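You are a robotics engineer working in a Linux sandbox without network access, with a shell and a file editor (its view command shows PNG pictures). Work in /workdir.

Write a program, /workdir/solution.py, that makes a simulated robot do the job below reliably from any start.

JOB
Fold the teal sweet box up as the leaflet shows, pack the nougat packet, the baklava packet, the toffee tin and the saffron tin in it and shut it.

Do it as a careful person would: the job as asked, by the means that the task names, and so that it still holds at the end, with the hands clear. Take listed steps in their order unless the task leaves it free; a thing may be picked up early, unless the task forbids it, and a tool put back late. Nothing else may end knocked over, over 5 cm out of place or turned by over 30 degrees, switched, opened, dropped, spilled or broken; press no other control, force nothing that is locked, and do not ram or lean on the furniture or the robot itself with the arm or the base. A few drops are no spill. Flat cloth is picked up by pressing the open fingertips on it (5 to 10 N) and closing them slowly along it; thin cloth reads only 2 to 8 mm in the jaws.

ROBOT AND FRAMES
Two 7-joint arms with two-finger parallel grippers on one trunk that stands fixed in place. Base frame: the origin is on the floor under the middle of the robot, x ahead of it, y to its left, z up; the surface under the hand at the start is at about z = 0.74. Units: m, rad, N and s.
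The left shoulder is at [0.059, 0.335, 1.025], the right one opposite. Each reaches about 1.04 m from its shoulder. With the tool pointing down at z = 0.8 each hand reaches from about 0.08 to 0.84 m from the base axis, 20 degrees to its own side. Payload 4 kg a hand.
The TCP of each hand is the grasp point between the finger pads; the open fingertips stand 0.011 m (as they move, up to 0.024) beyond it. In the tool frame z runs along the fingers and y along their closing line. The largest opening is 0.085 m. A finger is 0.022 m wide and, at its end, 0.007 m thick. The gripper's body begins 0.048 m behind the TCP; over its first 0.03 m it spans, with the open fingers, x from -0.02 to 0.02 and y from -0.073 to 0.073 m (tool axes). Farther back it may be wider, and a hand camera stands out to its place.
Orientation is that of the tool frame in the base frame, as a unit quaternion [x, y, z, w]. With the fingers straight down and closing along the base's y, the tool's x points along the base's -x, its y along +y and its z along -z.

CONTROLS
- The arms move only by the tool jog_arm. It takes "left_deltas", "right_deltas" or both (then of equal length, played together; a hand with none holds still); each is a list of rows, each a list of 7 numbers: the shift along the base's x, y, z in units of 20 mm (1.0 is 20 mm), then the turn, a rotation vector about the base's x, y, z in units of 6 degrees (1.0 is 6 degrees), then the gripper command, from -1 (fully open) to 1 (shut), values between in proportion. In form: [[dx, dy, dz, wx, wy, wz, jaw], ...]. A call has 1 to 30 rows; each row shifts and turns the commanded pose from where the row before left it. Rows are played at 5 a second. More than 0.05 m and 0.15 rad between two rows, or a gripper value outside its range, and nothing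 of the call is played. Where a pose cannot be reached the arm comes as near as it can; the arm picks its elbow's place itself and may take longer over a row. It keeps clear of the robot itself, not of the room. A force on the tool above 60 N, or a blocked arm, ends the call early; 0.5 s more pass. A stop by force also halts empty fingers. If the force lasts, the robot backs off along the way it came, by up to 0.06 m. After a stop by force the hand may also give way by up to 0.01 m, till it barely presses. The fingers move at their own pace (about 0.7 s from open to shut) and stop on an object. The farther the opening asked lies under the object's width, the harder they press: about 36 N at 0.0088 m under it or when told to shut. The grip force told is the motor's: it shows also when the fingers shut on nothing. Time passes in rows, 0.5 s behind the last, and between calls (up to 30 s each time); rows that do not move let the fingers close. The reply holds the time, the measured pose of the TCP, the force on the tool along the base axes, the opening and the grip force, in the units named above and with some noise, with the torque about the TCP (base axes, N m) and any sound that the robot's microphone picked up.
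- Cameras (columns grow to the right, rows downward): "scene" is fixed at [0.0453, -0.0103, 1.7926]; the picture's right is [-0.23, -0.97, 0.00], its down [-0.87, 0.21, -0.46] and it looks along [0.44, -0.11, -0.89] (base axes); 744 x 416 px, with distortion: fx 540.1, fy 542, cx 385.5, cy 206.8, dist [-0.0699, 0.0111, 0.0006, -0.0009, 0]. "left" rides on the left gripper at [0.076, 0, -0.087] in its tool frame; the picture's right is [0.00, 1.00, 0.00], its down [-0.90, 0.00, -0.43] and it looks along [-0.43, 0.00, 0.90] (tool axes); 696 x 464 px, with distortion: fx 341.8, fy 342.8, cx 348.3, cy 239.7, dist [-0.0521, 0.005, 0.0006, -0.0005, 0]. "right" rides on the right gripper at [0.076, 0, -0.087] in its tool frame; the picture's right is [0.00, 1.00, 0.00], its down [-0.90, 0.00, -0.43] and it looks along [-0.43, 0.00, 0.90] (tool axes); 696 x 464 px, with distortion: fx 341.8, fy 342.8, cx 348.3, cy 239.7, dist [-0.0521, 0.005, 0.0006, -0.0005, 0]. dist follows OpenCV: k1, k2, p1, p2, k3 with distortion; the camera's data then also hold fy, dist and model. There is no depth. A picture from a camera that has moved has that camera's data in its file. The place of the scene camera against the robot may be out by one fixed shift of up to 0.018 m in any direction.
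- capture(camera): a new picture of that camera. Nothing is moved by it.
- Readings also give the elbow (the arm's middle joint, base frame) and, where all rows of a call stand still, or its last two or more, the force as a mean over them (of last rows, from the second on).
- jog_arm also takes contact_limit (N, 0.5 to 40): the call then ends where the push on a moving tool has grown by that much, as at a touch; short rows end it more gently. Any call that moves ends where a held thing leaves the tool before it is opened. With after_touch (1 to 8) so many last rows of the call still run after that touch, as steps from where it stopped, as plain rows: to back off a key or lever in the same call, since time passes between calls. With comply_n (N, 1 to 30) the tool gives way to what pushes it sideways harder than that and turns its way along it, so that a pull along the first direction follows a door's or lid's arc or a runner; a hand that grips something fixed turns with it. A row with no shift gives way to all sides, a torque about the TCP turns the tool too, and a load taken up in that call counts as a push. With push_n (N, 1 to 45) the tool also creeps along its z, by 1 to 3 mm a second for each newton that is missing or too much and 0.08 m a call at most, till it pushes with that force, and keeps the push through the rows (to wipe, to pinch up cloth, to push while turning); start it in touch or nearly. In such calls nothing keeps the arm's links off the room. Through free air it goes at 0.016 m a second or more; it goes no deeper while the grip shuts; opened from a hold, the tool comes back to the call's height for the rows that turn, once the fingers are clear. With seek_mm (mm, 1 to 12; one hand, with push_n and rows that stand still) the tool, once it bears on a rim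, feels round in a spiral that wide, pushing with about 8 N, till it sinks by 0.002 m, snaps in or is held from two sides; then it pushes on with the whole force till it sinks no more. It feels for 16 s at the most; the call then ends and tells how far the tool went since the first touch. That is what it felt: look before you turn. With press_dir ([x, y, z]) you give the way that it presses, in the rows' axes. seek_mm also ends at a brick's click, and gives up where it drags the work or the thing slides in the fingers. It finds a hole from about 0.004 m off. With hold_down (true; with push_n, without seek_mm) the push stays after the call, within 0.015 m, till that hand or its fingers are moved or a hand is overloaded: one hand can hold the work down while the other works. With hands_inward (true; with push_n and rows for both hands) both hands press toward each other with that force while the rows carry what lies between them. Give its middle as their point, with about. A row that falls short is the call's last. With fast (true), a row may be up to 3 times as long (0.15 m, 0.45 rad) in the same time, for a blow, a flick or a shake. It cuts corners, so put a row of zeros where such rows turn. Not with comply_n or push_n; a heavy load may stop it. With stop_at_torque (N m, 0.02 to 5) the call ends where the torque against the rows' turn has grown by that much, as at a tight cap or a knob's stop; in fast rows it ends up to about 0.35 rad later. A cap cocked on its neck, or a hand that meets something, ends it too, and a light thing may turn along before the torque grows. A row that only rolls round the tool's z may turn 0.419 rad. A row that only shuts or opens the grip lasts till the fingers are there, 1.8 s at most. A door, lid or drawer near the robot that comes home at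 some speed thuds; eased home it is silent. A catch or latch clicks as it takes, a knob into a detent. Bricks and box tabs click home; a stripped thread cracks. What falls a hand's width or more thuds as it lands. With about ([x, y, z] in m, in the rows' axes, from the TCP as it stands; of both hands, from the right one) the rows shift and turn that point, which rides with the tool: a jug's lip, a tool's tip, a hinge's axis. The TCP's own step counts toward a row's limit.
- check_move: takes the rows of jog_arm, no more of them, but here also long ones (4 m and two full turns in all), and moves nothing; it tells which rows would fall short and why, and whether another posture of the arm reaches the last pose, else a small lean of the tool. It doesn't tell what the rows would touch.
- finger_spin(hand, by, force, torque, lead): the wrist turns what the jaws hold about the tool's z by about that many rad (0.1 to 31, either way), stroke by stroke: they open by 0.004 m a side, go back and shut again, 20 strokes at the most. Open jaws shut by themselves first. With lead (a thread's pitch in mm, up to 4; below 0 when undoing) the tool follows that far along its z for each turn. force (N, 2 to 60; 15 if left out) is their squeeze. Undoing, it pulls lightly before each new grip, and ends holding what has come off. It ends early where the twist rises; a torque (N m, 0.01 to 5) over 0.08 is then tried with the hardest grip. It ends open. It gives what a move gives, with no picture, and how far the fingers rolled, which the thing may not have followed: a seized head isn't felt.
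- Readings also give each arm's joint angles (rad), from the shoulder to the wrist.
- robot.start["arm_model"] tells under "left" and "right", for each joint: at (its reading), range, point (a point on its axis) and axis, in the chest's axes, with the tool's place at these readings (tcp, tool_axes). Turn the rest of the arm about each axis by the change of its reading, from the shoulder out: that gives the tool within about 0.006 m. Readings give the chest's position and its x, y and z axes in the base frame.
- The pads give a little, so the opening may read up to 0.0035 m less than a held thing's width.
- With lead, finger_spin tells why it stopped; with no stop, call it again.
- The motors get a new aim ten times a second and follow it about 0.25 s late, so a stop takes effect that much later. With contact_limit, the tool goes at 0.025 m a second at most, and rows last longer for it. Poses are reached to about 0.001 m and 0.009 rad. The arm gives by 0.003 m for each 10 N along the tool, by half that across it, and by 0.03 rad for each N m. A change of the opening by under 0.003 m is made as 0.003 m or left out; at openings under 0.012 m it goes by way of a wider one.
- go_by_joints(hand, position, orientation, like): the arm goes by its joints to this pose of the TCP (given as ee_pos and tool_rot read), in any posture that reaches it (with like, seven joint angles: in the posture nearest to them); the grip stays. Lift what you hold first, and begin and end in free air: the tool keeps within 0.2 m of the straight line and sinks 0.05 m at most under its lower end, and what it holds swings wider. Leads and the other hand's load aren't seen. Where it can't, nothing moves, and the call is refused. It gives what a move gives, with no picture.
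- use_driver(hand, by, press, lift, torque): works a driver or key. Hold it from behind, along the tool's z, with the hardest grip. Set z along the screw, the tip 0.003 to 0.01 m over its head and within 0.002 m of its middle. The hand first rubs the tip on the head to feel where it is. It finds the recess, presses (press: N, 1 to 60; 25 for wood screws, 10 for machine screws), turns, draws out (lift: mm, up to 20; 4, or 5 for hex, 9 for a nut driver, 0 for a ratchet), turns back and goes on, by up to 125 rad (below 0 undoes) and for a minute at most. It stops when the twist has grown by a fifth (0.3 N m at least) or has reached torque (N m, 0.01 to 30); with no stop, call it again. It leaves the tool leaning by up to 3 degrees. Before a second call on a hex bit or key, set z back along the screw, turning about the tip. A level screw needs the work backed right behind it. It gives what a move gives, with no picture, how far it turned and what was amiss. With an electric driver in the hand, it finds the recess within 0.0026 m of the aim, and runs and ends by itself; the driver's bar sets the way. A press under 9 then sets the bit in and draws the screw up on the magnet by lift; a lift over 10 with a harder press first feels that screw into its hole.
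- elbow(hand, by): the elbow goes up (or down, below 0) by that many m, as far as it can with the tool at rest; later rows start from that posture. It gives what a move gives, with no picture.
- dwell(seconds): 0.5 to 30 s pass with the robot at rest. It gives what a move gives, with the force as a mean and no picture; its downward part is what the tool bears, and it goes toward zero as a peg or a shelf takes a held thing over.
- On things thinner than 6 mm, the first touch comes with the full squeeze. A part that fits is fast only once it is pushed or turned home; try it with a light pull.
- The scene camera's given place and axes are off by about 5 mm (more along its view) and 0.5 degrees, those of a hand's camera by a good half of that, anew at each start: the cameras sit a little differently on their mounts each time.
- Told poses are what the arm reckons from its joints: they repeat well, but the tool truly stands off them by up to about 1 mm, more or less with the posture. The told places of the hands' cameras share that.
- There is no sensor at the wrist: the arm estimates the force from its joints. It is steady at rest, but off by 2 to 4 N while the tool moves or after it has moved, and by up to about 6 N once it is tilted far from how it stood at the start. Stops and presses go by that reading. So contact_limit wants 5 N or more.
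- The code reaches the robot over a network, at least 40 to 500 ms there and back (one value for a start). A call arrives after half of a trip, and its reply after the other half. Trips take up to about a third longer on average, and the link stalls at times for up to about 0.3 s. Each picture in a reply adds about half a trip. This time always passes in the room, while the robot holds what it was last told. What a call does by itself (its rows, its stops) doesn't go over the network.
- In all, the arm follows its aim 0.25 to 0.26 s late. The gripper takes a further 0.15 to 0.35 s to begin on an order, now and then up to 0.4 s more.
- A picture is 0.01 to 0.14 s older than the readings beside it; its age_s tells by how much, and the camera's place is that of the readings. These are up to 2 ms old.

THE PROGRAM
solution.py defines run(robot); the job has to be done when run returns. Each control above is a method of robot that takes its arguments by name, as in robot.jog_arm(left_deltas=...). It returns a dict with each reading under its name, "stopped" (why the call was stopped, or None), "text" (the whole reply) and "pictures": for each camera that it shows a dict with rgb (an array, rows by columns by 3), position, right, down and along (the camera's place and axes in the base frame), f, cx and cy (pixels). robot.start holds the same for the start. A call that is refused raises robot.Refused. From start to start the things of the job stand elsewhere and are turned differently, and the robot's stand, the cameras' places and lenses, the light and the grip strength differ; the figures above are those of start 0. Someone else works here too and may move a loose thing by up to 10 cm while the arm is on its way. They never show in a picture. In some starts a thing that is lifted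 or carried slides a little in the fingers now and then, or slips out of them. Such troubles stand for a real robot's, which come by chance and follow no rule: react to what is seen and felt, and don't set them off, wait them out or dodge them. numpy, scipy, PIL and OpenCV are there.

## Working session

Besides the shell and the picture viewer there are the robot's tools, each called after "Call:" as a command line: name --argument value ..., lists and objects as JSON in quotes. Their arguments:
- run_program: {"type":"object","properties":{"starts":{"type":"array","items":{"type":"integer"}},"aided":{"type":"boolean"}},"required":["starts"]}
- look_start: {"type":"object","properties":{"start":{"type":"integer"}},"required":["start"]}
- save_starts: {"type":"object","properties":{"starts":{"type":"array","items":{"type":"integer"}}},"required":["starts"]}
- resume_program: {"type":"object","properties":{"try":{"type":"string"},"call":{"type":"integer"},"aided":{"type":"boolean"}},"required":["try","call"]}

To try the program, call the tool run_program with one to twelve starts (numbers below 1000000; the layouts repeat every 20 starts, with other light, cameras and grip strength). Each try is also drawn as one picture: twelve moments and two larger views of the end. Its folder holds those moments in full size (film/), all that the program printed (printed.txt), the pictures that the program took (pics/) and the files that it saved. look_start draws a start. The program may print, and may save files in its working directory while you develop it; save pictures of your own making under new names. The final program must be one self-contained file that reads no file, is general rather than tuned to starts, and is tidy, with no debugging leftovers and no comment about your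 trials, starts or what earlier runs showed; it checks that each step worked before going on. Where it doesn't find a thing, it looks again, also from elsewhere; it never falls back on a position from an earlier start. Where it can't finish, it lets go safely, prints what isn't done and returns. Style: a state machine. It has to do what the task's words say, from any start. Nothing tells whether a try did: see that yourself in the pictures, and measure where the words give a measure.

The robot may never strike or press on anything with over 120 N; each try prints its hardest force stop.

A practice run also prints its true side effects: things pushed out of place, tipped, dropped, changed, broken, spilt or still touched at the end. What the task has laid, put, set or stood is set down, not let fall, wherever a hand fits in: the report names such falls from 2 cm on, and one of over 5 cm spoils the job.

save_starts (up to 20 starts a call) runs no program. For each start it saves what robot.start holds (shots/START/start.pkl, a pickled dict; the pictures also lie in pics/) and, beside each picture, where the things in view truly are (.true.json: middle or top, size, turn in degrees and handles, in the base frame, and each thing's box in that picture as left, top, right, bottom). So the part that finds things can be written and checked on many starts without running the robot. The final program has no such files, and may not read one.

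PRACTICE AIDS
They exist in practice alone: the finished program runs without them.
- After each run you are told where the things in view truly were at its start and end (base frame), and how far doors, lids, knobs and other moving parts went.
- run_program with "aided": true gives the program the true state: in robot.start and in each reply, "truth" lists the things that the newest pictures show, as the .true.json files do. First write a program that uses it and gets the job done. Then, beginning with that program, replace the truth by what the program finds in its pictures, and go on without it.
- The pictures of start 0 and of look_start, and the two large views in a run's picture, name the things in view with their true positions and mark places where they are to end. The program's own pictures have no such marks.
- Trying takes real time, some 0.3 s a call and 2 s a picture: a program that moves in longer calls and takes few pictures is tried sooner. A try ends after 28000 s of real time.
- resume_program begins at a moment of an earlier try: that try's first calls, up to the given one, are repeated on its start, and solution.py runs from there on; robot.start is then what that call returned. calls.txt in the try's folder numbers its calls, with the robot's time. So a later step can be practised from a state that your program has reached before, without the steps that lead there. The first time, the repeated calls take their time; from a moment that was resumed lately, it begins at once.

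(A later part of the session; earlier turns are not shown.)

```bash
cd /workdir/dev; cat mkf.sh; wc -l f/*.py h.py; cat f/e_job.py
```

```text
#!/bin/bash
cd /workdir/dev/f; cat a_base.py b_arms.py c_box.py d_sweets.py e_job.py "$@" > /workdir/solution.py
   69 f/a_base.py
  210 f/b_arms.py
  348 f/c_box.py
  130 f/d_sweets.py
  664 f/e_job.py
   99 f/h.py
 1520 total

# ----------------------------------------------------------------------- the job

CAMERAS = ("scene", L, R)
LOCKED = {"front wall": 89.4, "wall top": 90, "inner wall": 89.3, "near side": 89.2, "far side": 89.2,
          "near front ear": 89.6, "far front ear": 89.6}
BACK_CREASE = np.array([-91.8, CARD / 2])   # v and w of the back wall's crease
LID_CREASE = np.array([-91.8, 49.4])        # and of the lid's, with the back wall upright
LID_LENGTH, WALL = 173, 47.9
LOOKOUTS = (((50, 330), (50, -440)), ((-90, 390), (-90, -500)), ((0, 20), (-150, -300)), ((130, 390), (130, -500)))


def heading(angle):
    """The way (v, w) at that angle from the upright, toward the box's front."""
    return np.array([sind(angle), cosd(angle)])


class Job:
    """The state machine: each state does one step, checks it and returns the next state."""

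    STEPS = {
        "survey": "finding the box",
        "near_side": "folding the near side up",
        "far_side": "folding the far side up",
        "front_ears": "folding the front ears in",
        "inner_wall": "creasing the inner wall",
        "front_wall": "creasing the front wall",
        "roll_over": "rolling the front wall over the ears",
        "lock": "locking the inner wall",
        "back_ears": "folding the back ears in",
        "near_wing": "folding the near wing",
        "far_wing": "folding the far wing",
        "flap": "folding the lid's flap",
        "lift_lid": "lifting the lid off the mat",
        "back_wall": "raising the back wall",
        "pack": "packing the sweets",
        "tuck": "closing the lid and tucking its flap in",
        "press_home": "pressing the lid home",
    }

    def __init__(self, robot):
        self.robot, self.arms, self.box = robot, Arms(robot), Box()
        self.sweets = [Sweet(name) for name in SWEETS]
        self.unpacked = list(self.sweets)
        self.balances = {}
        self.folding = {}     # the crease angles that the step in hand should leave
        self.home = None      # where the box was first seen: the sweets lie to either side of it
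        self.setbacks = dict.fromkeys(self.STEPS, 0)
        self.state = "survey"

    def run(self):
        while self.state:
            try:
                self.state = getattr(self, self.state)()
            except Setback as setback:
                print(f"Setback in {self.STEPS[self.state]}: {setback}")
                self.setbacks[self.state] += 1
                self.back_off()
                if self.setbacks[self.state] > (8 if self.state == "pack" else 4):
                    steps = list(self.STEPS)
                    print("Not done: " + ", ".join(self.STEPS[step] for step in steps[steps.index(self.state):]))
                    return
                self.state = setback.resume or self.state
        print("The box is folded, packed and shut.")

    # Looking and getting about

    def view(self, camera, reply):
        view = View(camera, reply["pictures"][camera], limbs(self.arms.readings, camera))
        view.mount(self.box.state[MOUNT[camera]])
        view.balance = self.balances.get(camera, view.balance)
        return view

    def views(self, cameras=CAMERAS):
        return [self.view(camera, self.robot.capture(camera=camera)) for camera in cameras]

    def look(self, expected=None, cameras=CAMERAS):
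        """Follows the box in new pictures, and returns them."""
        views = self.views(cameras)
        if not self.box.follow(views, expected or {}):
            raise Setback("the box isn't seen well")
        self.arms.frame = self.box.frame
        return views

    def check_fold(self, least, resume=None):
        """Sees that the creases in hand have stayed bent, together by least degrees or more."""
        self.look(self.folding)
        names, self.folding = list(self.folding), {}
        if sum(self.box[name] for name in names) < least:
            raise Setback(f"the {names[0]} didn't stay folded", resume)

    def travel(self, **ways):
        """Lifts the hands clear of the box and takes them along these ways; the shorter way waits for the longer."""
        arms, plans = self.arms, {}
        for hand, way in ways.items():
            here = at(*arms.pose(hand)[:4], arms.pose(hand)[4:6])
            height = max(self.box.height_along([here, *way]) + 28, 75)
            across = [at(*pose[:2], max(pose[2], height), pose[3], pose[4:6], pose[6]) for pose in (here, *way)]
            plans[hand] = [here] + [arms.reachable(hand, pose, 0) for pose in across]
        count = max(map(len, plans.values()))
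        arms.move(**{hand: plan[:2] + [STILL] * (count - len(plan)) + plan[2:] + [ways[hand][-1], STILL]
                     for hand, plan in plans.items()})
        for hand in ways:
            arms.sync(hand)

    def approach(self, **ways):
        """Travels, and makes sure that the box is still where it was."""
        self.travel(**ways)
        before = self.box.state[:4].copy()
        views = self.look()
        if np.abs((self.box.state[:4] - before) * (1, 1, 0, 3)).max() > 12:
            raise Setback("the box has moved")
        return views

    def back_off(self):
        """Puts back what is carried, lets go of the box and draws both hands clear of it."""
        arms = self.arms
        for _ in range(2):
            try:
                if self.arms.carried:
                    (hand, pose), self.arms.carried = self.arms.carried, None
                    if self.holds(hand):
                        self.travel(**{hand: [arms.frame.from_base(pose) + shift(w=45)]})
                        self.feel_down(hand, arms.frame.from_base(pose))
                        self.let_go(hand)
                ways = {}
                for hand in HANDS:
                    here = arms.pose(hand)
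                    gap = min(here[6] + 18, 85) if here[6] > arms.aim(hand)[6] + 1.5 else KEEP
                    back = here[:3] - attitude(here)[:, 2] * max(0, min(90, 200 - here[2]))
                    ways[hand] = [at(*here[:3]), at(gap=gap), STILL, STILL, STILL, at(*back)]
                arms.move(**ways)
                self.look(self.folding)
                return
            except Setback as setback:
                print(f"While backing off: {setback}")

    def spot(self, sweet, views):
        return sweet.find(views, self.home.point([-10, -60, 0]), (252, 600), self.box.state[2] - 2)

    def clear_lane(self, views, v_range, lanes):
        """The first of these u at which no sweet lies in a finger's way over that range of v."""
        rims = [self.box.frame.local(sweet.rim()) for sweet in self.sweets if self.spot(sweet, views) or sweet.place is not None]
        rims = np.vstack([np.full((1, 3), 1e3), *rims])
        along = np.maximum(np.maximum(v_range[0] - rims[:, 1], rims[:, 1] - v_range[1]), 0)
        return max(lanes, key=lambda u: min(np.hypot(rims[:, 0] - u, along).min(), 28))

    # Folding a panel that lies flat

    def stroke(self, edge, hold, steps):
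        """Plays (pose, push) steps, with the holding hand bearing against the push."""
        self.arms.move(**{edge.hand: [pose for pose, _ in steps],
                          hold.hand: [hold.against(-0.55 * push * edge.out[:2]) for _, push in steps]})

    def land(self, edge, hold, gap):
        """Presses the box down and feels for the mat just outside the edge."""
        arms, outside = self.arms, edge.length + 6
        doubt = min(2 * np.sqrt(self.box.covariance[2, 2]), 5)
        arms.move(**{edge.hand: [edge.at(outside, 9 + doubt, gap), edge.at(outside, -4 - doubt, gap), STILL],
                     hold.hand: [hold.above(0), hold.against()]})
        floor = arms.pose(edge.hand)[2] - edge.crease[2]
        if doubt and abs(floor) < 2 + 2 * doubt:
            self.box.take_height(self.box.state[2] + floor + 0.7)
            self.look()
            self.box.end_calibration()
            floor = arms.pose(edge.hand)[2] - edge.crease[2]
        if floor > 2:
            raise Setback("the finger didn't reach the mat")
        edge.crease[2] += floor

    def break_crease(self, edge, hold, push):
        """Lifts the edge by friction: the two fingertips take turns, so that one gets a grip low on it."""
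        self.land(edge, hold, 24)
        steps = [(0, 0, 6, -4, 0), (0, push / 2, 6, -4, 0), (0, push, 5, -4, 0), (0, push, 0, -4, 3)]
        steps += [(0, push, 0, -4, 6)] * 2 + [(0, push, 0, 4, 6)] * 2
        steps += [(a, push * min(1, 1.45 - a / 40), 0, 4, 6) for a in (3, 6, 9, 12, 15, 18, 21, 25, 30, 35)]
        self.stroke(edge, hold, [(edge.rocked(edge.arc(a, force, down), twist, roll), force * cosd(a))
                                 for a, force, down, twist, roll in steps])
        if self.arms.give(edge.hand) @ edge.out < 2.5:
            raise Setback("the finger slipped off the edge")

    def fold_panel(self, name, edge, hold, push, over, rest, via=()):
        """Folds a panel up and on along the (distance, w) points of over, and sees that it rests at about rest."""
        length, scale = edge.length, edge.length / 47
        if self.box[name] > rest - 13:
            return
        self.approach(**{edge.hand: [*via, edge.at(length + 6, 30, 24)], hold.hand: [hold.above(20)]})
        self.folding = {name: rest}
        if self.box[name] < 25:
            self.break_crease(edge, hold, push)
        else:
            self.land(edge, hold, 24)
        back = [edge.at(length + 5, 31 * scale, 24), edge.at(length + 9, 12), STILL, STILL, STILL, STILL,
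                edge.at(length + 5, 2), edge.at(length - 3, 2)]
        up = [edge.at(38 * scale, 3)] + [edge.at(d * scale, w * scale) for d, w in ((35, 9), (30, 16), (20, 23), (3, 27))]
        self.arms.move(**{edge.hand: back + up + [edge.at(*point) for point in over],
                          hold.hand: [hold.against()] * len(back) + [hold.against(-4 * edge.out[:2])]})
        self.check_fold(rest - 13)

    def fold_side(self, name, s, via=()):
        edge = Edge(self.arms, L, (s * 96.5, 18), (s, 0), 47, 180)
        over = [(-13, 26), (-24, 25), (-24, 25), (-3, 45), (16, 85)]
        self.fold_panel(name, edge, Hold(self.arms, R, -40 * s, -12), 20 - 2 * s, over, 60, via)

    def fold_wing(self, name, s, via):
        edge = Edge(self.arms, R, (s * 92, -258), (s, 0), 40, -180)
        over = [(-11, 22), (-22, 18), (-28, 10), (-31, 0), (-31, 0), (-20, 22), (-3, 38), (10, 80)]
        self.fold_panel(name, edge, Hold(self.arms, L, -50 * s, -228), 19.5 - 1.5 * s, over, 90, via)

    # The states

    def survey(self):
        arms, box, again = self.arms, self.box, self.setbacks["survey"]
        views = self.views() if again else [self.view(camera, self.robot.start) for camera in CAMERAS]
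        box.search(views, 330, (0,))
        box.follow(views, {})
        arms.frame = self.home = box.frame
        arms.move(left=[arms.reachable(L, at(0, 130 + 40 * again, 250, 180, (0, 0), 0)), STILL],
                  right=[arms.reachable(R, at(0, -260 - 40 * again, 250, -180, (0, 0), 0)), STILL], swing=16, fast=True)
        for view in self.look():
            balance = box.grey_balance(view)
            if balance is not None:
                self.balances[view.name] = balance
        self.travel(left=[at(-100, 170, 170, 180, (0, 0), 0)], right=[Hold(arms, R, 40, -12).above(110) + shift(v=-60)])
        arms.raise_elbows(*HANDS)
        self.look()
        return "near_side"

    def near_side(self):
        self.fold_side("near side", -1)
        return "far_side"

    def far_side(self):
        self.fold_side("far side", 1, [at(-100, 70, 85, 180, (0, 0), 0), at(0, 90, 95, 180, (0, 0), 0)])
        return "front_ears"

    def front_ears(self):
        arms = self.arms

        def finger(s, angle):
            off = np.interp(angle, (140, 172), (12, 7))
            u = 100 - 42 * sind(angle) + off * cosd(angle) + 14 * max(0, 1 - angle / 30)
            v = 88 + 42 * cosd(angle) + off * sind(angle)
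            lean = (s * 12 * cosd(angle), 16 + 4 * sind(angle))
            return arms.reachable(L, at(s * u, v, 9 + 8 * sind(angle), 180 + 0.45 * s * angle, lean, 0))
        hold = Hold(arms, R, -40, -12)
        for s, name in ((1, "far front ear"), (-1, "near front ear")):
            if self.box[name] > 70:
                continue
            start = arms.reachable(L, finger(s, 0) + shift(u=8 * s))
            self.travel(left=[start + shift(w=45)], right=[hold.above(8)])
            self.folding = {name: 88}
            arms.move(left=[start, *[finger(s, a) for a in (0, 20, 45, 70, 95, 120, 145, 160, 172)], STILL],
                      right=[hold.against()], step=30)
            arms.go(L, *[finger(s, a) for a in (140, 110, 80)], at(v=120, w=85, spin=180 + 20 * s))
            self.check_fold(70)
        return "inner_wall"

    def front_lane(self, views):
        return self.clear_lane(views, (195, 235), (-10, 10, -30, 30, -48, 48))

    def leaning(self, u, lean_u, *points):
        """Poses of the left finger, back toward the front wall, from (v, w, lean_v) points."""
        return [self.arms.reachable(L, at(u, v, w, 180, (lean_u, lean), 0)) for v, w, lean in points]

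    def inner_wall(self):
        arms = self.arms
        if self.box["wall top"] + self.box["inner wall"] > 45:
            return "front_wall"
        self.travel(left=[arms.reachable(L, at(0, 200, 130, 180, (0, 0), 0))])
        u = self.front_lane(self.look())
        edge, hold = Edge(arms, L, (u, 143), (0, 1), 50, 180, 6, 5), Hold(arms, R, u, 8)
        self.approach(left=[edge.at(56, 30)], right=[hold.above(20)])
        self.folding = {"inner wall": 32, "wall top": 32}
        self.land(edge, hold, 0)
        steps = [(0, 0, 5), (0, 6, 5), (0, 12, 3)] + [(a, 12, 0) for a in (4, 8, 12, 16, 20, 27, 32, 40, 46)] + [(53, 9, 0), (60, 7, 0)]
        self.stroke(edge, hold, [(edge.arc(*step), step[1] * cosd(step[0])) for step in steps])
        if arms.give(L) @ edge.out < 2.5:
            raise Setback("the finger slipped off the edge")
        arms.move(left=[edge.at(16, 43), *self.leaning(u, 0, (185, 44, 5), (206, 24, 18), (206, 7, 30))], right=[hold.against()])
        arms.go(L, *self.leaning(u, 0, (196, 6, 30), (192, 9, 30), (187, 15, 30), (179, 22, 30), (164, 28, 30),
                                 (146, 31, 30), (133, 29, 30), (124, 24, 30)), step=20)
        arms.go(L, *self.leaning(u, 0, (146, 33, 30), (172, 40, 30), (184, 56, 28), (178, 80, 27)))
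        self.check_fold(35)
        return "front_wall"

    def front_wall(self):
        arms = self.arms
        u = np.clip(arms.pose(R)[0], -30, 30)
        hold = Hold(arms, R, u, 8)

        def grip(wall, slope, along=20, gap=0):
            """The jaws on the inner wall, with the front wall at that angle."""
< truncated lines 304-404 >
...((-1, "near back ear"), (1, "far back ear")):
            if self.box[name] > 75:
                continue
            self.approach(left=[hold.above(20)], right=[finger(s, 0, 24, 75)])
            self.folding = {name: 90}
            arms.move(left=[hold.above(0), hold.against()], right=[STILL, finger(s, 0, 24)])
            arms.go(R, *[finger(s, a) for a in (0, 30, 60, 90, 120)], finger(s, 150, 13), finger(s, 172, 8), STILL, step=24)
            arms.go(R, finger(s, 140), finger(s, 100), finger(s, 75, 18), finger(s, 75, 18, 75))
            self.check_fold(75)
        return "near_wing"

    def near_wing(self):
        self.fold_wing("near wing", -1, [at(60, -260, 100, -180, (0, 0), 0), at(-150, -300, 100, -180, (0, 0), 0)])
        return "far_wing"

    def far_wing(self):
        self.fold_wing("far wing", 1, [at(-120, -350, 85, -180, (0, 0), 0), at(60, -350, 90, -180, (0, 0), 0)])
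        return "flap"

    def flap(self):
        """The flap is folded only square: it must spring back, to bear on the front wall and hold the lid shut."""
        arms = self.arms
        self.travel(right=[arms.reachable(R, at(60, -340, 130, -200, (0, 0), 0))])
        u = self.clear_lane(self.look(), (-385, -352), (0, 20, -20, 38, -38))
        edge = Edge(arms, R, (u, -312.7), (0, -1), 39.3, -270)
        over = [(-5, 25), (-5, 25), (15, 28), (28, 40), (20, 75)]
        self.fold_panel("flap", edge, Hold(arms, L, u, -205, 20), 20, over, 45)
        return "lift_lid"

    def lift_lid(self):
        """Lifts the lid by its near wing, far enough for the back wall's crease to keep it off the mat."""
        arms = self.arms

        def wing(angle, pull=0, gap=0, height=16):
            v, w = BACK_CREASE + (165 + pull) * np.array([-cosd(angle), sind(angle)]) + height * np.array([sind(angle), cosd(angle)])
            return arms.reachable(R, jaws(-91.5, v, w, -270, (0, 0.8 * angle - 20), gap))
        hold, start = Hold(arms, L, 0, 42, 22), max(self.box["back wall"], 0)
        self.travel(left=[hold.above(60)], right=[wing(start, gap=30, height=75)])
        arms.raise_elbows(L)
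        self.approach(left=[hold.above(20)])
        arms.move(left=[hold.above(0), hold.against()], jaw=20,
                  right=[STILL, wing(start, gap=30), wing(start, gap=8), wing(start), STILL, STILL])
        self.check_pinch(R, "the wing")
        self.folding = {"back wall": 15, "lid": 0}
        arc = ((4, 1), (10, 3), (18, 4), (26, 4), (34, 3), (45, 2), (56, 1))
        arms.go(R, *[wing(angle, pull) for angle, pull in arc if angle > start], step=36)
        arms.go(R, wing(44), wing(32), wing(20), wing(20, gap=24), STILL, STILL, wing(20, gap=24, height=62))
        self.check_fold(8)
        return "back_wall"

    def behind_lid(self, angle, along, lean):
        """The right finger on the outside of the lid: to 90 the back wall turns with it, then the lid alone."""
        crease, along = (BACK_CREASE, along + WALL) if angle <= 90 else (LID_CREASE, along)
        touch = crease + along * np.array([-cosd(angle), sind(angle)]) - CARD / 2 * np.array([sind(angle), cosd(angle)])
        return self.arms.reachable(R, at(0, *(touch - 11 * np.array([cosd(lean), sind(lean)])), -270, (0, -lean), 0))

    def under_lid(self, angle):
        """The right finger as a wedge under the lid's end."""
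        end = BACK_CREASE + (WALL + LID_LENGTH + 1.5) * np.array([-cosd(angle), sind(angle)])
        tip = end + 25 * np.array([sind(30), -cosd(30)]) - 11 * np.array([cosd(30), sind(30)])
        return self.arms.reachable(R, at(0, *tip, -270, (0, -30), 0))

    def back_wall(self):
        arms, box = self.arms, self.box
        hold, angle = Hold(arms, L, 0, 42, 22), max(box["back wall"] + box["lid"] - 3, 10)
        start = self.under_lid(angle) + shift(v=-30)
        self.travel(left=[hold.above(8)], right=[start + shift(0, -30, 60)])
        rise = [self.under_lid(a) for a in (14, 23, 34, 46, 60) if a > angle]
        rise += [self.behind_lid(75, 148, 28), self.behind_lid(90, 148, 22)]
        self.folding = {"back wall": 30.5, "lid": 0}
        arms.move(left=[hold.against()], right=[start, *rise, self.behind_lid(98, 148, 22), STILL])
        arms.go(R, *rise[::-1][:4], self.under_lid(34), self.under_lid(34) + shift(0, -50, 40))
        self.check_fold(24, "lift_lid")
        return "pack"

    # Packing

    def lookout(self, hand, u, v):
        return self.arms.reachable(hand, at(u, v, 250, SIGN[hand] * 190, (0, 0), 0))

    def seek(self, sweet):
        """Finds the sweet, looking from ever new places."""
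        for left, right in LOOKOUTS:
            self.travel(left=[self.lookout(L, *left)], right=[self.lookout(R, *right)])
            if self.spot(sweet, self.look()):
                return
        sweet.ruled_out.clear()
        raise Setback(f"the {sweet.name} isn't seen")

    def in_tray(self, sweet):
        return np.all(np.abs(self.box.frame.local(sweet.rim())[:, :2]) < (100, 95))

    def grasp_pose(self, hand, sweet, spin):
        """The open jaws round the sweet: as near to that spin as leaves the hand room. Also gives the room."""
        arms, (u, v, _) = self.arms, self.arms.frame.local(sweet.place[:3])
        others = [arms.frame.local(other.rim()) for other in self.sweets if other is not sweet and other.place is not None]
        obstacles = np.vstack([self.box.rims(), *others])
        across = SIGN[hand] * (sweet.place[3] - arms.frame.yaw) % 180
        spins = range(0, 301, 30) if sweet.round else [a for a in (across - 180, across, across + 180) if -20 <= a <= 320]
        options = []
        for option in SIGN[hand] * np.array(spins):
            lean = arms.reachable(hand, at(u, v, 0, option, (0, 0)), 260, 15)[4:6]
            pose = standing(u, v, CARD * self.in_tray(sweet), option, lean, sweet.size[1])
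            for opening in (28, 12):
                clear = min(room(pose + shift(gap=opening), obstacles), 8)
                merit = clear + opening / 10 - abs(option - spin) / 100 - 30 * abs(attitude(pose)[2, 1])
                options.append((merit, pose + shift(gap=opening), clear))
        return max(options, key=lambda option: option[0])[1:]

    def feel_down(self, hand, pose):
        """Lowers the hand to the pose, or till it meets something; tells how far it stays above the pose."""
        self.arms.go(hand, pose, contact_limit=7)
        return self.arms.pose(hand)[2] - pose[2]

    def holds(self, hand):
        return self.arms.readings[hand + "_gripper_force"] > 2

    def let_go(self, hand):
        arms = self.arms
        arms.carried = None
        arms.go(hand, at(gap=arms.aim(hand)[6] + 12), STILL, STILL, STILL, at(w=110))

    def close_in(self, hand, sweet):
        """Brings the open jaws over the sweet by ever closer looks; gives the pose that has them round it."""
        grasp, _ = self.grasp_pose(hand, sweet, SIGN[hand] * 250)
        for height in (100, 55, 55, 55):
            self.travel(**{hand: [grasp + shift(w=height)]})
            before, spin = sweet.place, grasp[3]
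            if not sweet.find(self.views([hand]), before, 132, self.box.state[2] + (CARD if self.in_tray(sweet) else -2)):
                sweet.ruled_out.append(before)
                raise Setback(f"the {sweet.name} isn't where it was seen")
            grasp, clear = self.grasp_pose(hand, sweet, spin)
            if height < 100 and np.linalg.norm((sweet.place - before)[:2]) < 10 and abs(grasp[3] - spin) < 15:
                if not clear:
                    raise Setback(f"the fingers have no room round the {sweet.name}")
                return grasp
        raise Setback(f"the {sweet.name} keeps moving")

    def pick_up(self, hand, sweet):
        arms, width = self.arms, sweet.size[1]
        grasp = self.close_in(hand, sweet)
        arms.go(hand, grasp + shift(w=30 + 25 * self.in_tray(sweet)), STILL)
        above = self.feel_down(hand, grasp)
        if above > 25:
            raise Setback(f"something is in the way to the {sweet.name}")
        if above > 2:
            grasp[2] += above + 2
        grasp[6] = width - 3.5
        arms.go(hand, grasp + shift(gap=11), grasp, STILL, STILL)
        arms.carried = hand, arms.frame.to_base(grasp)
        arms.go(hand, grasp + shift(w=30), STILL)
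        if not self.holds(hand):
            raise Setback(f"the fingers didn't get the {sweet.name}")

    def put_in(self, hand, sweet):
        arms, spin = self.arms, SIGN[hand] * 270
        u, v = arms.pose(hand)[:2]
        if v < -330 or (v < -150 and u < -100):
            # The way round the raised lid is far lower than that over it.
            lane = [(v if v > -330 else min(v, -385), 110), (max(v, -200), 110), (sweet.slot[1], 80)]
            arms.go(hand, at(w=110), *[arms.reachable(hand, at(-152, *point, spin, (0, 0)), 260, 15) for point in lane])
        for _ in range(3):
            lean = arms.reachable(hand, arms.leant_aside(hand, at(*sweet.slot, 110, spin, (0, 0)), 20))[4:6]
            place = standing(*sweet.slot, CARD, spin, lean, arms.aim(hand)[6])
            self.travel(**{hand: [place + shift(w=72)]})
            if not self.holds(hand):
                raise Setback(f"the {sweet.name} slipped out")
            before = arms.frame
            _, view = self.look(cameras=("scene", hand))
            if np.linalg.norm(arms.frame.origin - before.origin) > 12:
                continue
            top = before.point([*sweet.slot, CARD + 70 + sweet.size[2]])
            seen, fit = sweet.match([view], top, [before.yaw + 90])
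            place -= shift(v=(before.local(seen[:3])[1] - sweet.slot[1]) * (fit > 0.35))
            arms.go(hand, place + shift(w=66), STILL)
            if self.feel_down(hand, place - shift(w=1.5)) < 18:
                self.let_go(hand)
                sweet.place = np.array([*arms.frame.point([*sweet.slot, CARD + sweet.size[2]]), arms.frame.yaw + 90])
                return
        raise Setback(f"the {sweet.name} doesn't go into its place")

    def pack(self):
        arms, sweet = self.arms, self.unpacked[0]
        self.seek(sweet)
        there = at(*arms.frame.local(sweet.place[:3]), 0, (0, 0))
        hand, other = sorted(HANDS, key=lambda hand: arms.stretch(hand, there))
        if abs(arms.pose(other)[1]) < 310:
            self.travel(**{other: [self.lookout(other, *LOOKOUTS[0][HANDS.index(other)])]})
        self.pick_up(hand, sweet)
        self.put_in(hand, sweet)
        sweet.ruled_out.clear()
        if not (sweet.find(self.views([hand]), arms.frame.origin, 92, arms.frame.origin[2] + CARD) and self.in_tray(sweet)):
            raise Setback(f"the {sweet.name} isn't seen in the box")
        self.unpacked.remove(sweet)
        return "pack" if self.unpacked else "tuck"

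    # Shutting

    @staticmethod
    def on_flap(lid, flap):
        """A point (v, w) on the outside of the flap, at those angles of the lid and the flap."""
        return LID_CREASE + LID_LENGTH * heading(lid) + 25 * heading(lid + flap) + CARD / 2 * heading(lid + flap - 90)

    def astride(self, lid, outer, gap=50):
        """The left jaws astride the lid's end: one fingertip at outer (v, w), the other on the lid at that angle."""
        below = CARD / 2 - (outer - LID_CREASE) @ heading(lid - 90)
        lean = np.degrees(np.arcsin(below / gap)) + lid - 90
        return self.arms.reachable(L, jaws(0, *(outer + gap / 2 * heading(lean - 90)), 180, (0, lean), gap))

    def lid_way(self):
        """The right finger's way that pushes the lid over, till its wings hold the back wall upright."""
        wall, lid = self.box["back wall"], self.box["lid"]
        if lid < 22:
            way = [self.under_lid(a) for a in (34, 46, 60) if a > wall + lid - 14]
            pushes = (75, 140, 28), (90, 140, 22), (110, 140, 20), (130, 140, 22), (145, 115, 25)
        else:
            # Once the lid's crease is soft, the wings would jam on the ears unless the wall comes up first.
            way = [self.behind_lid(max(wall - 15, 30), -12, 28)]
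            pushes = (80, -10, 23), (90, -6, 20), (90, -4, 20), (140, 6, 25), (150, 18, 25), (158, 40, 25)
        return way + [self.behind_lid(*push) for push in (*pushes, (158, 70, 28))]

    def tuck(self):
        """The left jaws steer the lid's end and bend its flap in, while the right finger backs the wall."""
        arms, box, way = self.arms, self.box, self.lid_way()
        stop, brace = arms.reachable(L, at(0, 105, 14, 270, (0, 28), 0)), self.behind_lid(90, -6, 15)
        self.approach(left=[stop + shift(0, 35, 70)], right=[way[0] + shift(0, -54, 60)])
        self.folding = {"lid": 86, "back wall": 89, "flap": 90}
        arms.move(left=[stop + shift(v=10), stop], right=[way[0] + shift(v=-14)])
        arms.go(R, *way, STILL)
        first = self.astride(69, self.on_flap(69, 50))
        arms.go(L, stop + shift(v=14), stop + shift(0, 50, 60), at(v=160, w=135), first + shift(w=30), STILL, first, STILL)
        arms.go(R, way[-1] + shift(0, -14, 20), brace + shift(0, -20, 45), brace + shift(v=-10), STILL, brace, STILL)

        def squeeze(steps, closer=0):
            poses = [(self.astride(lid, self.on_flap(lid, flap)), np.array([0, push, 0])) for lid, flap, push in steps]
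            arms.move(left=[arms.loaded(L, pose, force) - shift(v=closer / 2) for pose, force in poses] + [STILL],
                      right=[arms.loaded(R, brace, -force) + shift(v=closer / 2) for _, force in poses], step=6)
            return (arms.pose(L) - poses[-1][0] - arms.pose(R) + brace)[1]
        slack = squeeze([(69.5, 62, 1.5), (70, 76, 3), (71, 90, 4), (72, 102, 4.5)])
        squeeze([(74, 105, 4.5), (76.5, 106, 4.5), (79, 102, 4.5)], np.clip(slack, -4, 4))
        arms.move(left=[self.astride(82, np.array([90, 57.5])), self.astride(85.5, np.array([94, 59])), STILL],
                  right=[brace], step=6)
        self.stand_back()
        if box["back wall"] < 78 or box["back wall"] + box["lid"] < 166:
            raise Setback("the lid sprang open")
        return "press_home"

    def stand_back(self):
        arms = self.arms
        arms.move(left=[at(w=100), self.lookout(L, 40, 220) - shift(w=60)],
                  right=[arms.aim(R) - shift(v=15), self.lookout(R, 40, -260) - shift(w=60)])
        arms.call(self.robot.dwell, seconds=1.5)
        self.look(self.folding)

    def press_home(self):
        arms, box = self.arms, self.box
        home = arms.reachable(L, at(0, 50, 46.5, 180, (0, 0), 0))
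        self.approach(left=[home + shift(w=50)])
        self.folding = {"lid": 91, "back wall": 89, "flap": 88}
        arms.go(L, home, STILL, contact_limit=14)
        short = arms.pose(L)[2] - home[2]
        self.stand_back()
        if box["back wall"] < 78 or box["back wall"] + box["lid"] < 168:
            raise Setback("the lid didn't stay shut", "tuck")
        if short > 7:
            raise Setback("the lid doesn't go all the way down")
        return None


def run(robot):
    Job(robot).run()wc: h.py: No such file or directory
```

```bash
cd /workdir/dev; cat f/a_base.py f/b_arms.py
```

```text
"""Folds the teal sweet box, packs the four sweets in it and shuts it.

Lengths are in mm and angles in degrees. The box frame has its origin under the
middle of the box's base: u points away from the robot, v toward the box's front
wall (the robot's left) and w up. A hand's pose is the array
[u, v, w, spin, lean_u, lean_v, gap] and refers to the tip of the shut fingers.
"""
import re

import cv2
import numpy as np
from scipy.spatial.transform import Rotation

L, R = HANDS = ("left", "right")
SIGN = {L: 1, R: -1}
SHOULDER = {L: np.array([59.0, 335, 1025]), R: np.array([59.0, -335, 1025])}
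UP = np.array([0, 0, 1.0])
DOWN = np.diag([-1.0, 1.0, -1.0])
TIP = 24.5      # from the TCP to the tip of the shut fingers
WRIST = 334     # from that tip to the wrist
CARD = 3.0      # thickness of the card
KEEP = np.nan   # leaves a value of a pose as it is


def sind(a):
    return np.sin(np.radians(a))


def cosd(a):
    return np.cos(np.radians(a))


def turn(rotvec):
    return cv2.Rodrigues(np.radians(np.array(rotvec, float)))[0]


def at(u=KEEP, v=KEEP, w=KEEP, spin=KEEP, lean=(KEEP, KEEP), gap=KEEP):
    return np.array([u, v, w, spin, *lean, gap], float)


def shift(u=0, v=0, w=0, gap=0):
    return at(u, v, w, 0, (0, 0), gap)


STILL = at()


def attitude(pose):
    return turn([-pose[5], pose[4], 0]) @ turn([0, 0, pose[3]]) @ DOWN


class Frame:
    """A level frame, given by its place and its turn in the base frame."""

    def __init__(self, x, y, z, yaw):
        self.origin, self.yaw, self.axes = np.array([x, y, z], float), yaw, turn([0, 0, yaw])

    def point(self, p):
        return np.asarray(p, float) @ self.axes.T + self.origin

    def local(self, p):
        return (np.asarray(p, float) - self.origin) @ self.axes

    def to_base(self, q):
        return at(*self.point(q[:3]), q[3] + self.yaw, self.axes[:2, :2] @ q[4:6], q[6])

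    def from_base(self, q):
        return at(*self.local(q[:3]), q[3] - self.yaw, q[4:6] @ self.axes[:2, :2], q[6])


class Setback(Exception):
    """A step that didn't work out; resume names the state to go on with, if not the same."""

    def __init__(self, why, resume=None):
        super().__init__(why)
        self.resume = resume


# --------------------------------------------------------------- moving the arms

class Arms:
    """Moves both hands through poses of the box frame."""

    def __init__(self, robot):
        self.robot, self.readings = robot, robot.start
        self.frame = Frame(0, 0, 0, 0)
        self.clicks = 0
        self.carried = None   # the hand that holds a sweet, and where it took it
        self.aims = {}
        for hand in HANDS:
            spin = SIGN[hand] * np.degrees(2.5 - self.readings[hand + "_joint angles"][6])
            self.aims[hand] = at(spin=spin, gap=min(self.readings[hand + "_finger_gap"] * 1000, 85))
            self.sync(hand)

    def call(self, control, **arguments):
        try:
            self.readings = control(**arguments)
        except self.robot.Refused as refusal:
            raise Setback(f"the robot refused: {refusal}")
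        self.clicks += self.readings["text"].count("click")

    def measured(self, hand):
        """The hand's pose in the base frame."""
        axes = Rotation.from_quat(self.readings[hand + "_tool_rot"]).as_matrix()
        back = -axes[:, 2]
        aside = np.hypot(*back[:2])
        lean = back[:2] / max(aside, 1e-9) * np.degrees(np.arctan2(aside, back[2]))
        spun = turn([-lean[1], lean[0], 0]).T @ axes @ DOWN
        spin = np.degrees(np.arctan2(spun[1, 0], spun[0, 0]))
        spin += 360 * np.round((self.aims[hand][3] - spin) / 360)
        tip = np.array(self.readings[hand + "_ee_pos"]) * 1000 - TIP * back
        return at(*tip, spin, lean, self.readings[hand + "_finger_gap"] * 1000)

    def sync(self, hand):
        self.aims[hand][:6] = self.measured(hand)[:6]

    def pose(self, hand):
        return self.frame.from_base(self.measured(hand))

    def aim(self, hand):
        return self.frame.from_base(self.aims[hand])

    def give(self, hand):
        """How far a load holds the tip off its aim."""
        return self.pose(hand)[:3] - self.aim(hand)[:3]

    def gap(self, hand):
        return self.readings[hand + "_finger_gap"] * 1000

    @staticmethod
    def row(start, end):
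        before, after = attitude(start), attitude(end)
        travel = end[:3] - start[:3] - TIP * (after - before)[:, 2]
        rotation = np.degrees(Rotation.from_matrix(after @ before.T).as_rotvec())
        return [float(x) for x in (*(travel / 20), *(rotation / 6), np.clip(1 - end[6] / 42.5, -1, 1))]

    def spread(self, ways, step, swing, jaw):
        """The hands' poses row by row; step, swing and jaw limit a row's shift, turn and change of gap."""
        poses = {hand: [self.aim(hand)] for hand in ways}
        for i in range(max(map(len, ways.values()))):
            goals, rows = {}, 1
            for hand, way in ways.items():
                goal = way[i] if i < len(way) else STILL
                goals[hand] = np.where(np.isnan(goal), poses[hand][-1], goal)
                change = goals[hand] - poses[hand][-1]
                spin, tilt = abs(change[3]), np.hypot(*change[4:6])
                need = max((np.linalg.norm(change[:3]) + 0.43 * tilt) / step,
                           (np.hypot(spin, tilt) + 0.4 * min(spin, tilt)) / swing, abs(change[6]) / jaw)
                rows = max(rows, int(np.ceil(need - 1e-6)))
            for hand, goal in goals.items():
                poses[hand] += list(np.linspace(poses[hand][-1], goal, rows + 1)[1:])
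        return poses

    def move(self, left=(), right=(), step=44, swing=8, jaw=99, **options):
        """Plays the hands' waypoints in step with each other."""
        poses = self.spread({hand: way for hand, way in zip(HANDS, (left, right)) if len(way)}, step, swing, jaw)
        for i in range(0, max(map(len, poses.values())) - 1, 30):
            parts = {hand: [self.frame.to_base(pose) for pose in way[i:i + 31]] for hand, way in poses.items()}
            deltas = {hand + "_deltas": list(map(self.row, part, part[1:])) for hand, part in parts.items()}
            self.call(self.robot.jog_arm, **deltas, **options)
            self.aims.update({hand: part[-1] for hand, part in parts.items()})
            stopped, aims = self.readings["stopped"], {hand: self.aim(hand) for hand in HANDS}
            if not stopped and "out of reach" not in self.readings["text"]:
                continue
            for hand in HANDS if stopped else poses:
                self.sync(hand)
            if stopped and "contact_limit" in options:
                return
            let_go = re.search(r"row (\d+).*held thing left", stopped or "")
            if let_go and not self.carried:
                # Shut fingers that only push a panel count as holding it, so the rest is played on.
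                rest = {hand: poses.get(hand, [])[i + max(int(let_go[1]), 1):] or [aims[hand]] for hand in HANDS}
                return self.move(**rest, step=step, swing=swing, **options)
            raise Setback(stopped or "a pose is out of reach")

    def go(self, hand, *way, **options):
        self.move(**{hand: way}, **options)

    def raise_elbows(self, *hands):
        """With the elbows up, the arms keep clear of each other over the box."""
        for hand in hands:
            self.call(self.robot.elbow, hand=hand, by=0.3)
            self.sync(hand)

    def stretch(self, hand, pose):
        """The distance from the shoulder to the wrist at that pose."""
        pose = self.frame.to_base(at(*pose[:3], 0, pose[4:6], 0))
        return np.linalg.norm(pose[:3] - WRIST * attitude(pose)[:, 2] - SHOULDER[hand])

    def reachable(self, hand, pose, least=300, most_lean=0):
        """The pose, leant toward or away from the robot as far as its reach asks."""
        pose = pose.copy()
        while self.stretch(hand, pose) > 720 and pose[4] > -40:
            pose[4] -= 1
        while self.stretch(hand, pose) < least and pose[4] < most_lean:
            pose[4] += 1
        return pose

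    def leant_aside(self, hand, pose, most_lean):
        """The pose, leant toward the hand's own side as far as its reach asks."""
        pose = pose.copy()
        while self.stretch(hand, pose) > 712 and SIGN[hand] * pose[5] < most_lean:
            pose[5] += SIGN[hand]
        return pose

    def compliance(self, hand, pose):
        """How many mm the tip gives for each N on it."""
        dx, dy = (self.frame.point(pose[:3]) - SHOULDER[hand])[:2] / 1000
        return np.array([[0.58, 0, 0.5 * dx], [0, 0.58, 0.4 * dy], [0.5 * dx, 0.4 * dy, 0.3 + dx * dx + dy * dy]])

    def loaded(self, hand, pose, force):
        """The aim that leaves the tip at pose under this force on it."""
        return pose - shift(*self.compliance(hand, pose) @ force)


def jaws(u, v, w, spin, lean, gap):
    """The pose that has the open fingertips on either side of (u, v, w)."""
    pose = at(u, v, w, spin, lean, gap)
    pose[:3] += attitude(pose)[:, 2] * (57.1 - np.sqrt(57.1 ** 2 - max(gap / 2 - 4.9, 0) ** 2))
    return pose


def standing(u, v, floor, spin, lean, gap):
    """The jaws about (u, v), with their lowest corner just off the floor."""
    x, y, _ = np.abs(attitude(at(spin=spin, lean=lean))[2])
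    return jaws(u, v, floor + 2.5 + 11 * x + (gap / 2 + 7) * y, spin, lean, gap)


def room(pose, points):
    """How near the fingers, the body or the camera of a hand that comes down to that pose get to the points."""
    x, y, z = ((points - pose[:3]) @ attitude(pose)).T
    parts = ((0, 11, pose[6] / 2 + 5, 5, 0), (0, 25, 0, 73, 60), (60, 55, 0, 40, 75))
    gaps = [(abs(x - mid_x) - half_x, abs(abs(y) - mid_y) - half_y, z + back) for mid_x, half_x, mid_y, half_y, back in parts]
    return np.linalg.norm(np.maximum(gaps, 0), axis=1).min()


class Hold:
    """A shut hand that presses a panel on the mat, leaning away from the other hand."""

    def __init__(self, arms, hand, u, v, lean=24, force=32):
        self.arms, self.hand = arms, hand
        self.pose = arms.reachable(hand, at(u, v, 0, SIGN[hand] * 270, (-8, SIGN[hand] * lean), 0), 480, 8)
        self.pose[2] = CARD + 11 * sind(lean) + 6 * abs(sind(self.pose[4]))
        self.force = min(force, 25 / arms.compliance(hand, self.pose)[2, 2])

    def above(self, w):
        return self.pose + shift(w=w)

    def against(self, push=(0, 0)):
        return self.arms.loaded(self.hand, self.pose, np.array([*push, self.force]))


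class Edge:
    """Poses of a fingertip that works on the free edge of a panel, length from its crease."""

    def __init__(self, arms, hand, crease, out, length, spin, half=11, overhang=1):
        self.arms, self.hand, self.length, self.spin = arms, hand, length, spin
        self.out, self.crease = np.array([*out, 0], float), np.array([*crease, 0], float)
        landing = self.crease + self.out * (length + half + 6)
        self.lean = arms.reachable(hand, at(*landing, spin, -self.out[:2] * overhang))[4:6]
        tilt = -np.dot(self.lean, out)
        self.half = half * cosd(tilt) + CARD * np.tan(np.radians(tilt))
        self.crease[2] = half * sind(tilt)

    def at(self, distance, w, gap=0):
        """The finger with its leading face that far outside the crease."""
        return at(*(self.crease + self.out * (distance + self.half) + UP * w), self.spin, self.lean, gap)

    def arc(self, angle, push, down=0):
        """The finger pushing along the panel at that angle, so that friction carries the edge."""
        along, across = self.out * cosd(angle) + UP * sind(angle), UP * cosd(angle) - self.out * sind(angle)
        pose = self.at(self.length * cosd(angle), self.length * sind(angle))
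        return self.arms.loaded(self.hand, pose, push * along - min(2, angle / 6) * across + down * UP)

    def rocked(self, pose, twist, roll):
        """The pose with the fingers a little apart, twisted so that one of them bears, and rolled along the edge."""
        change = at(*(self.out * 19 * abs(sind(twist)) + UP * roll / 3), twist, np.cross(UP, self.out)[:2] * roll, 24)
        return pose + change
```

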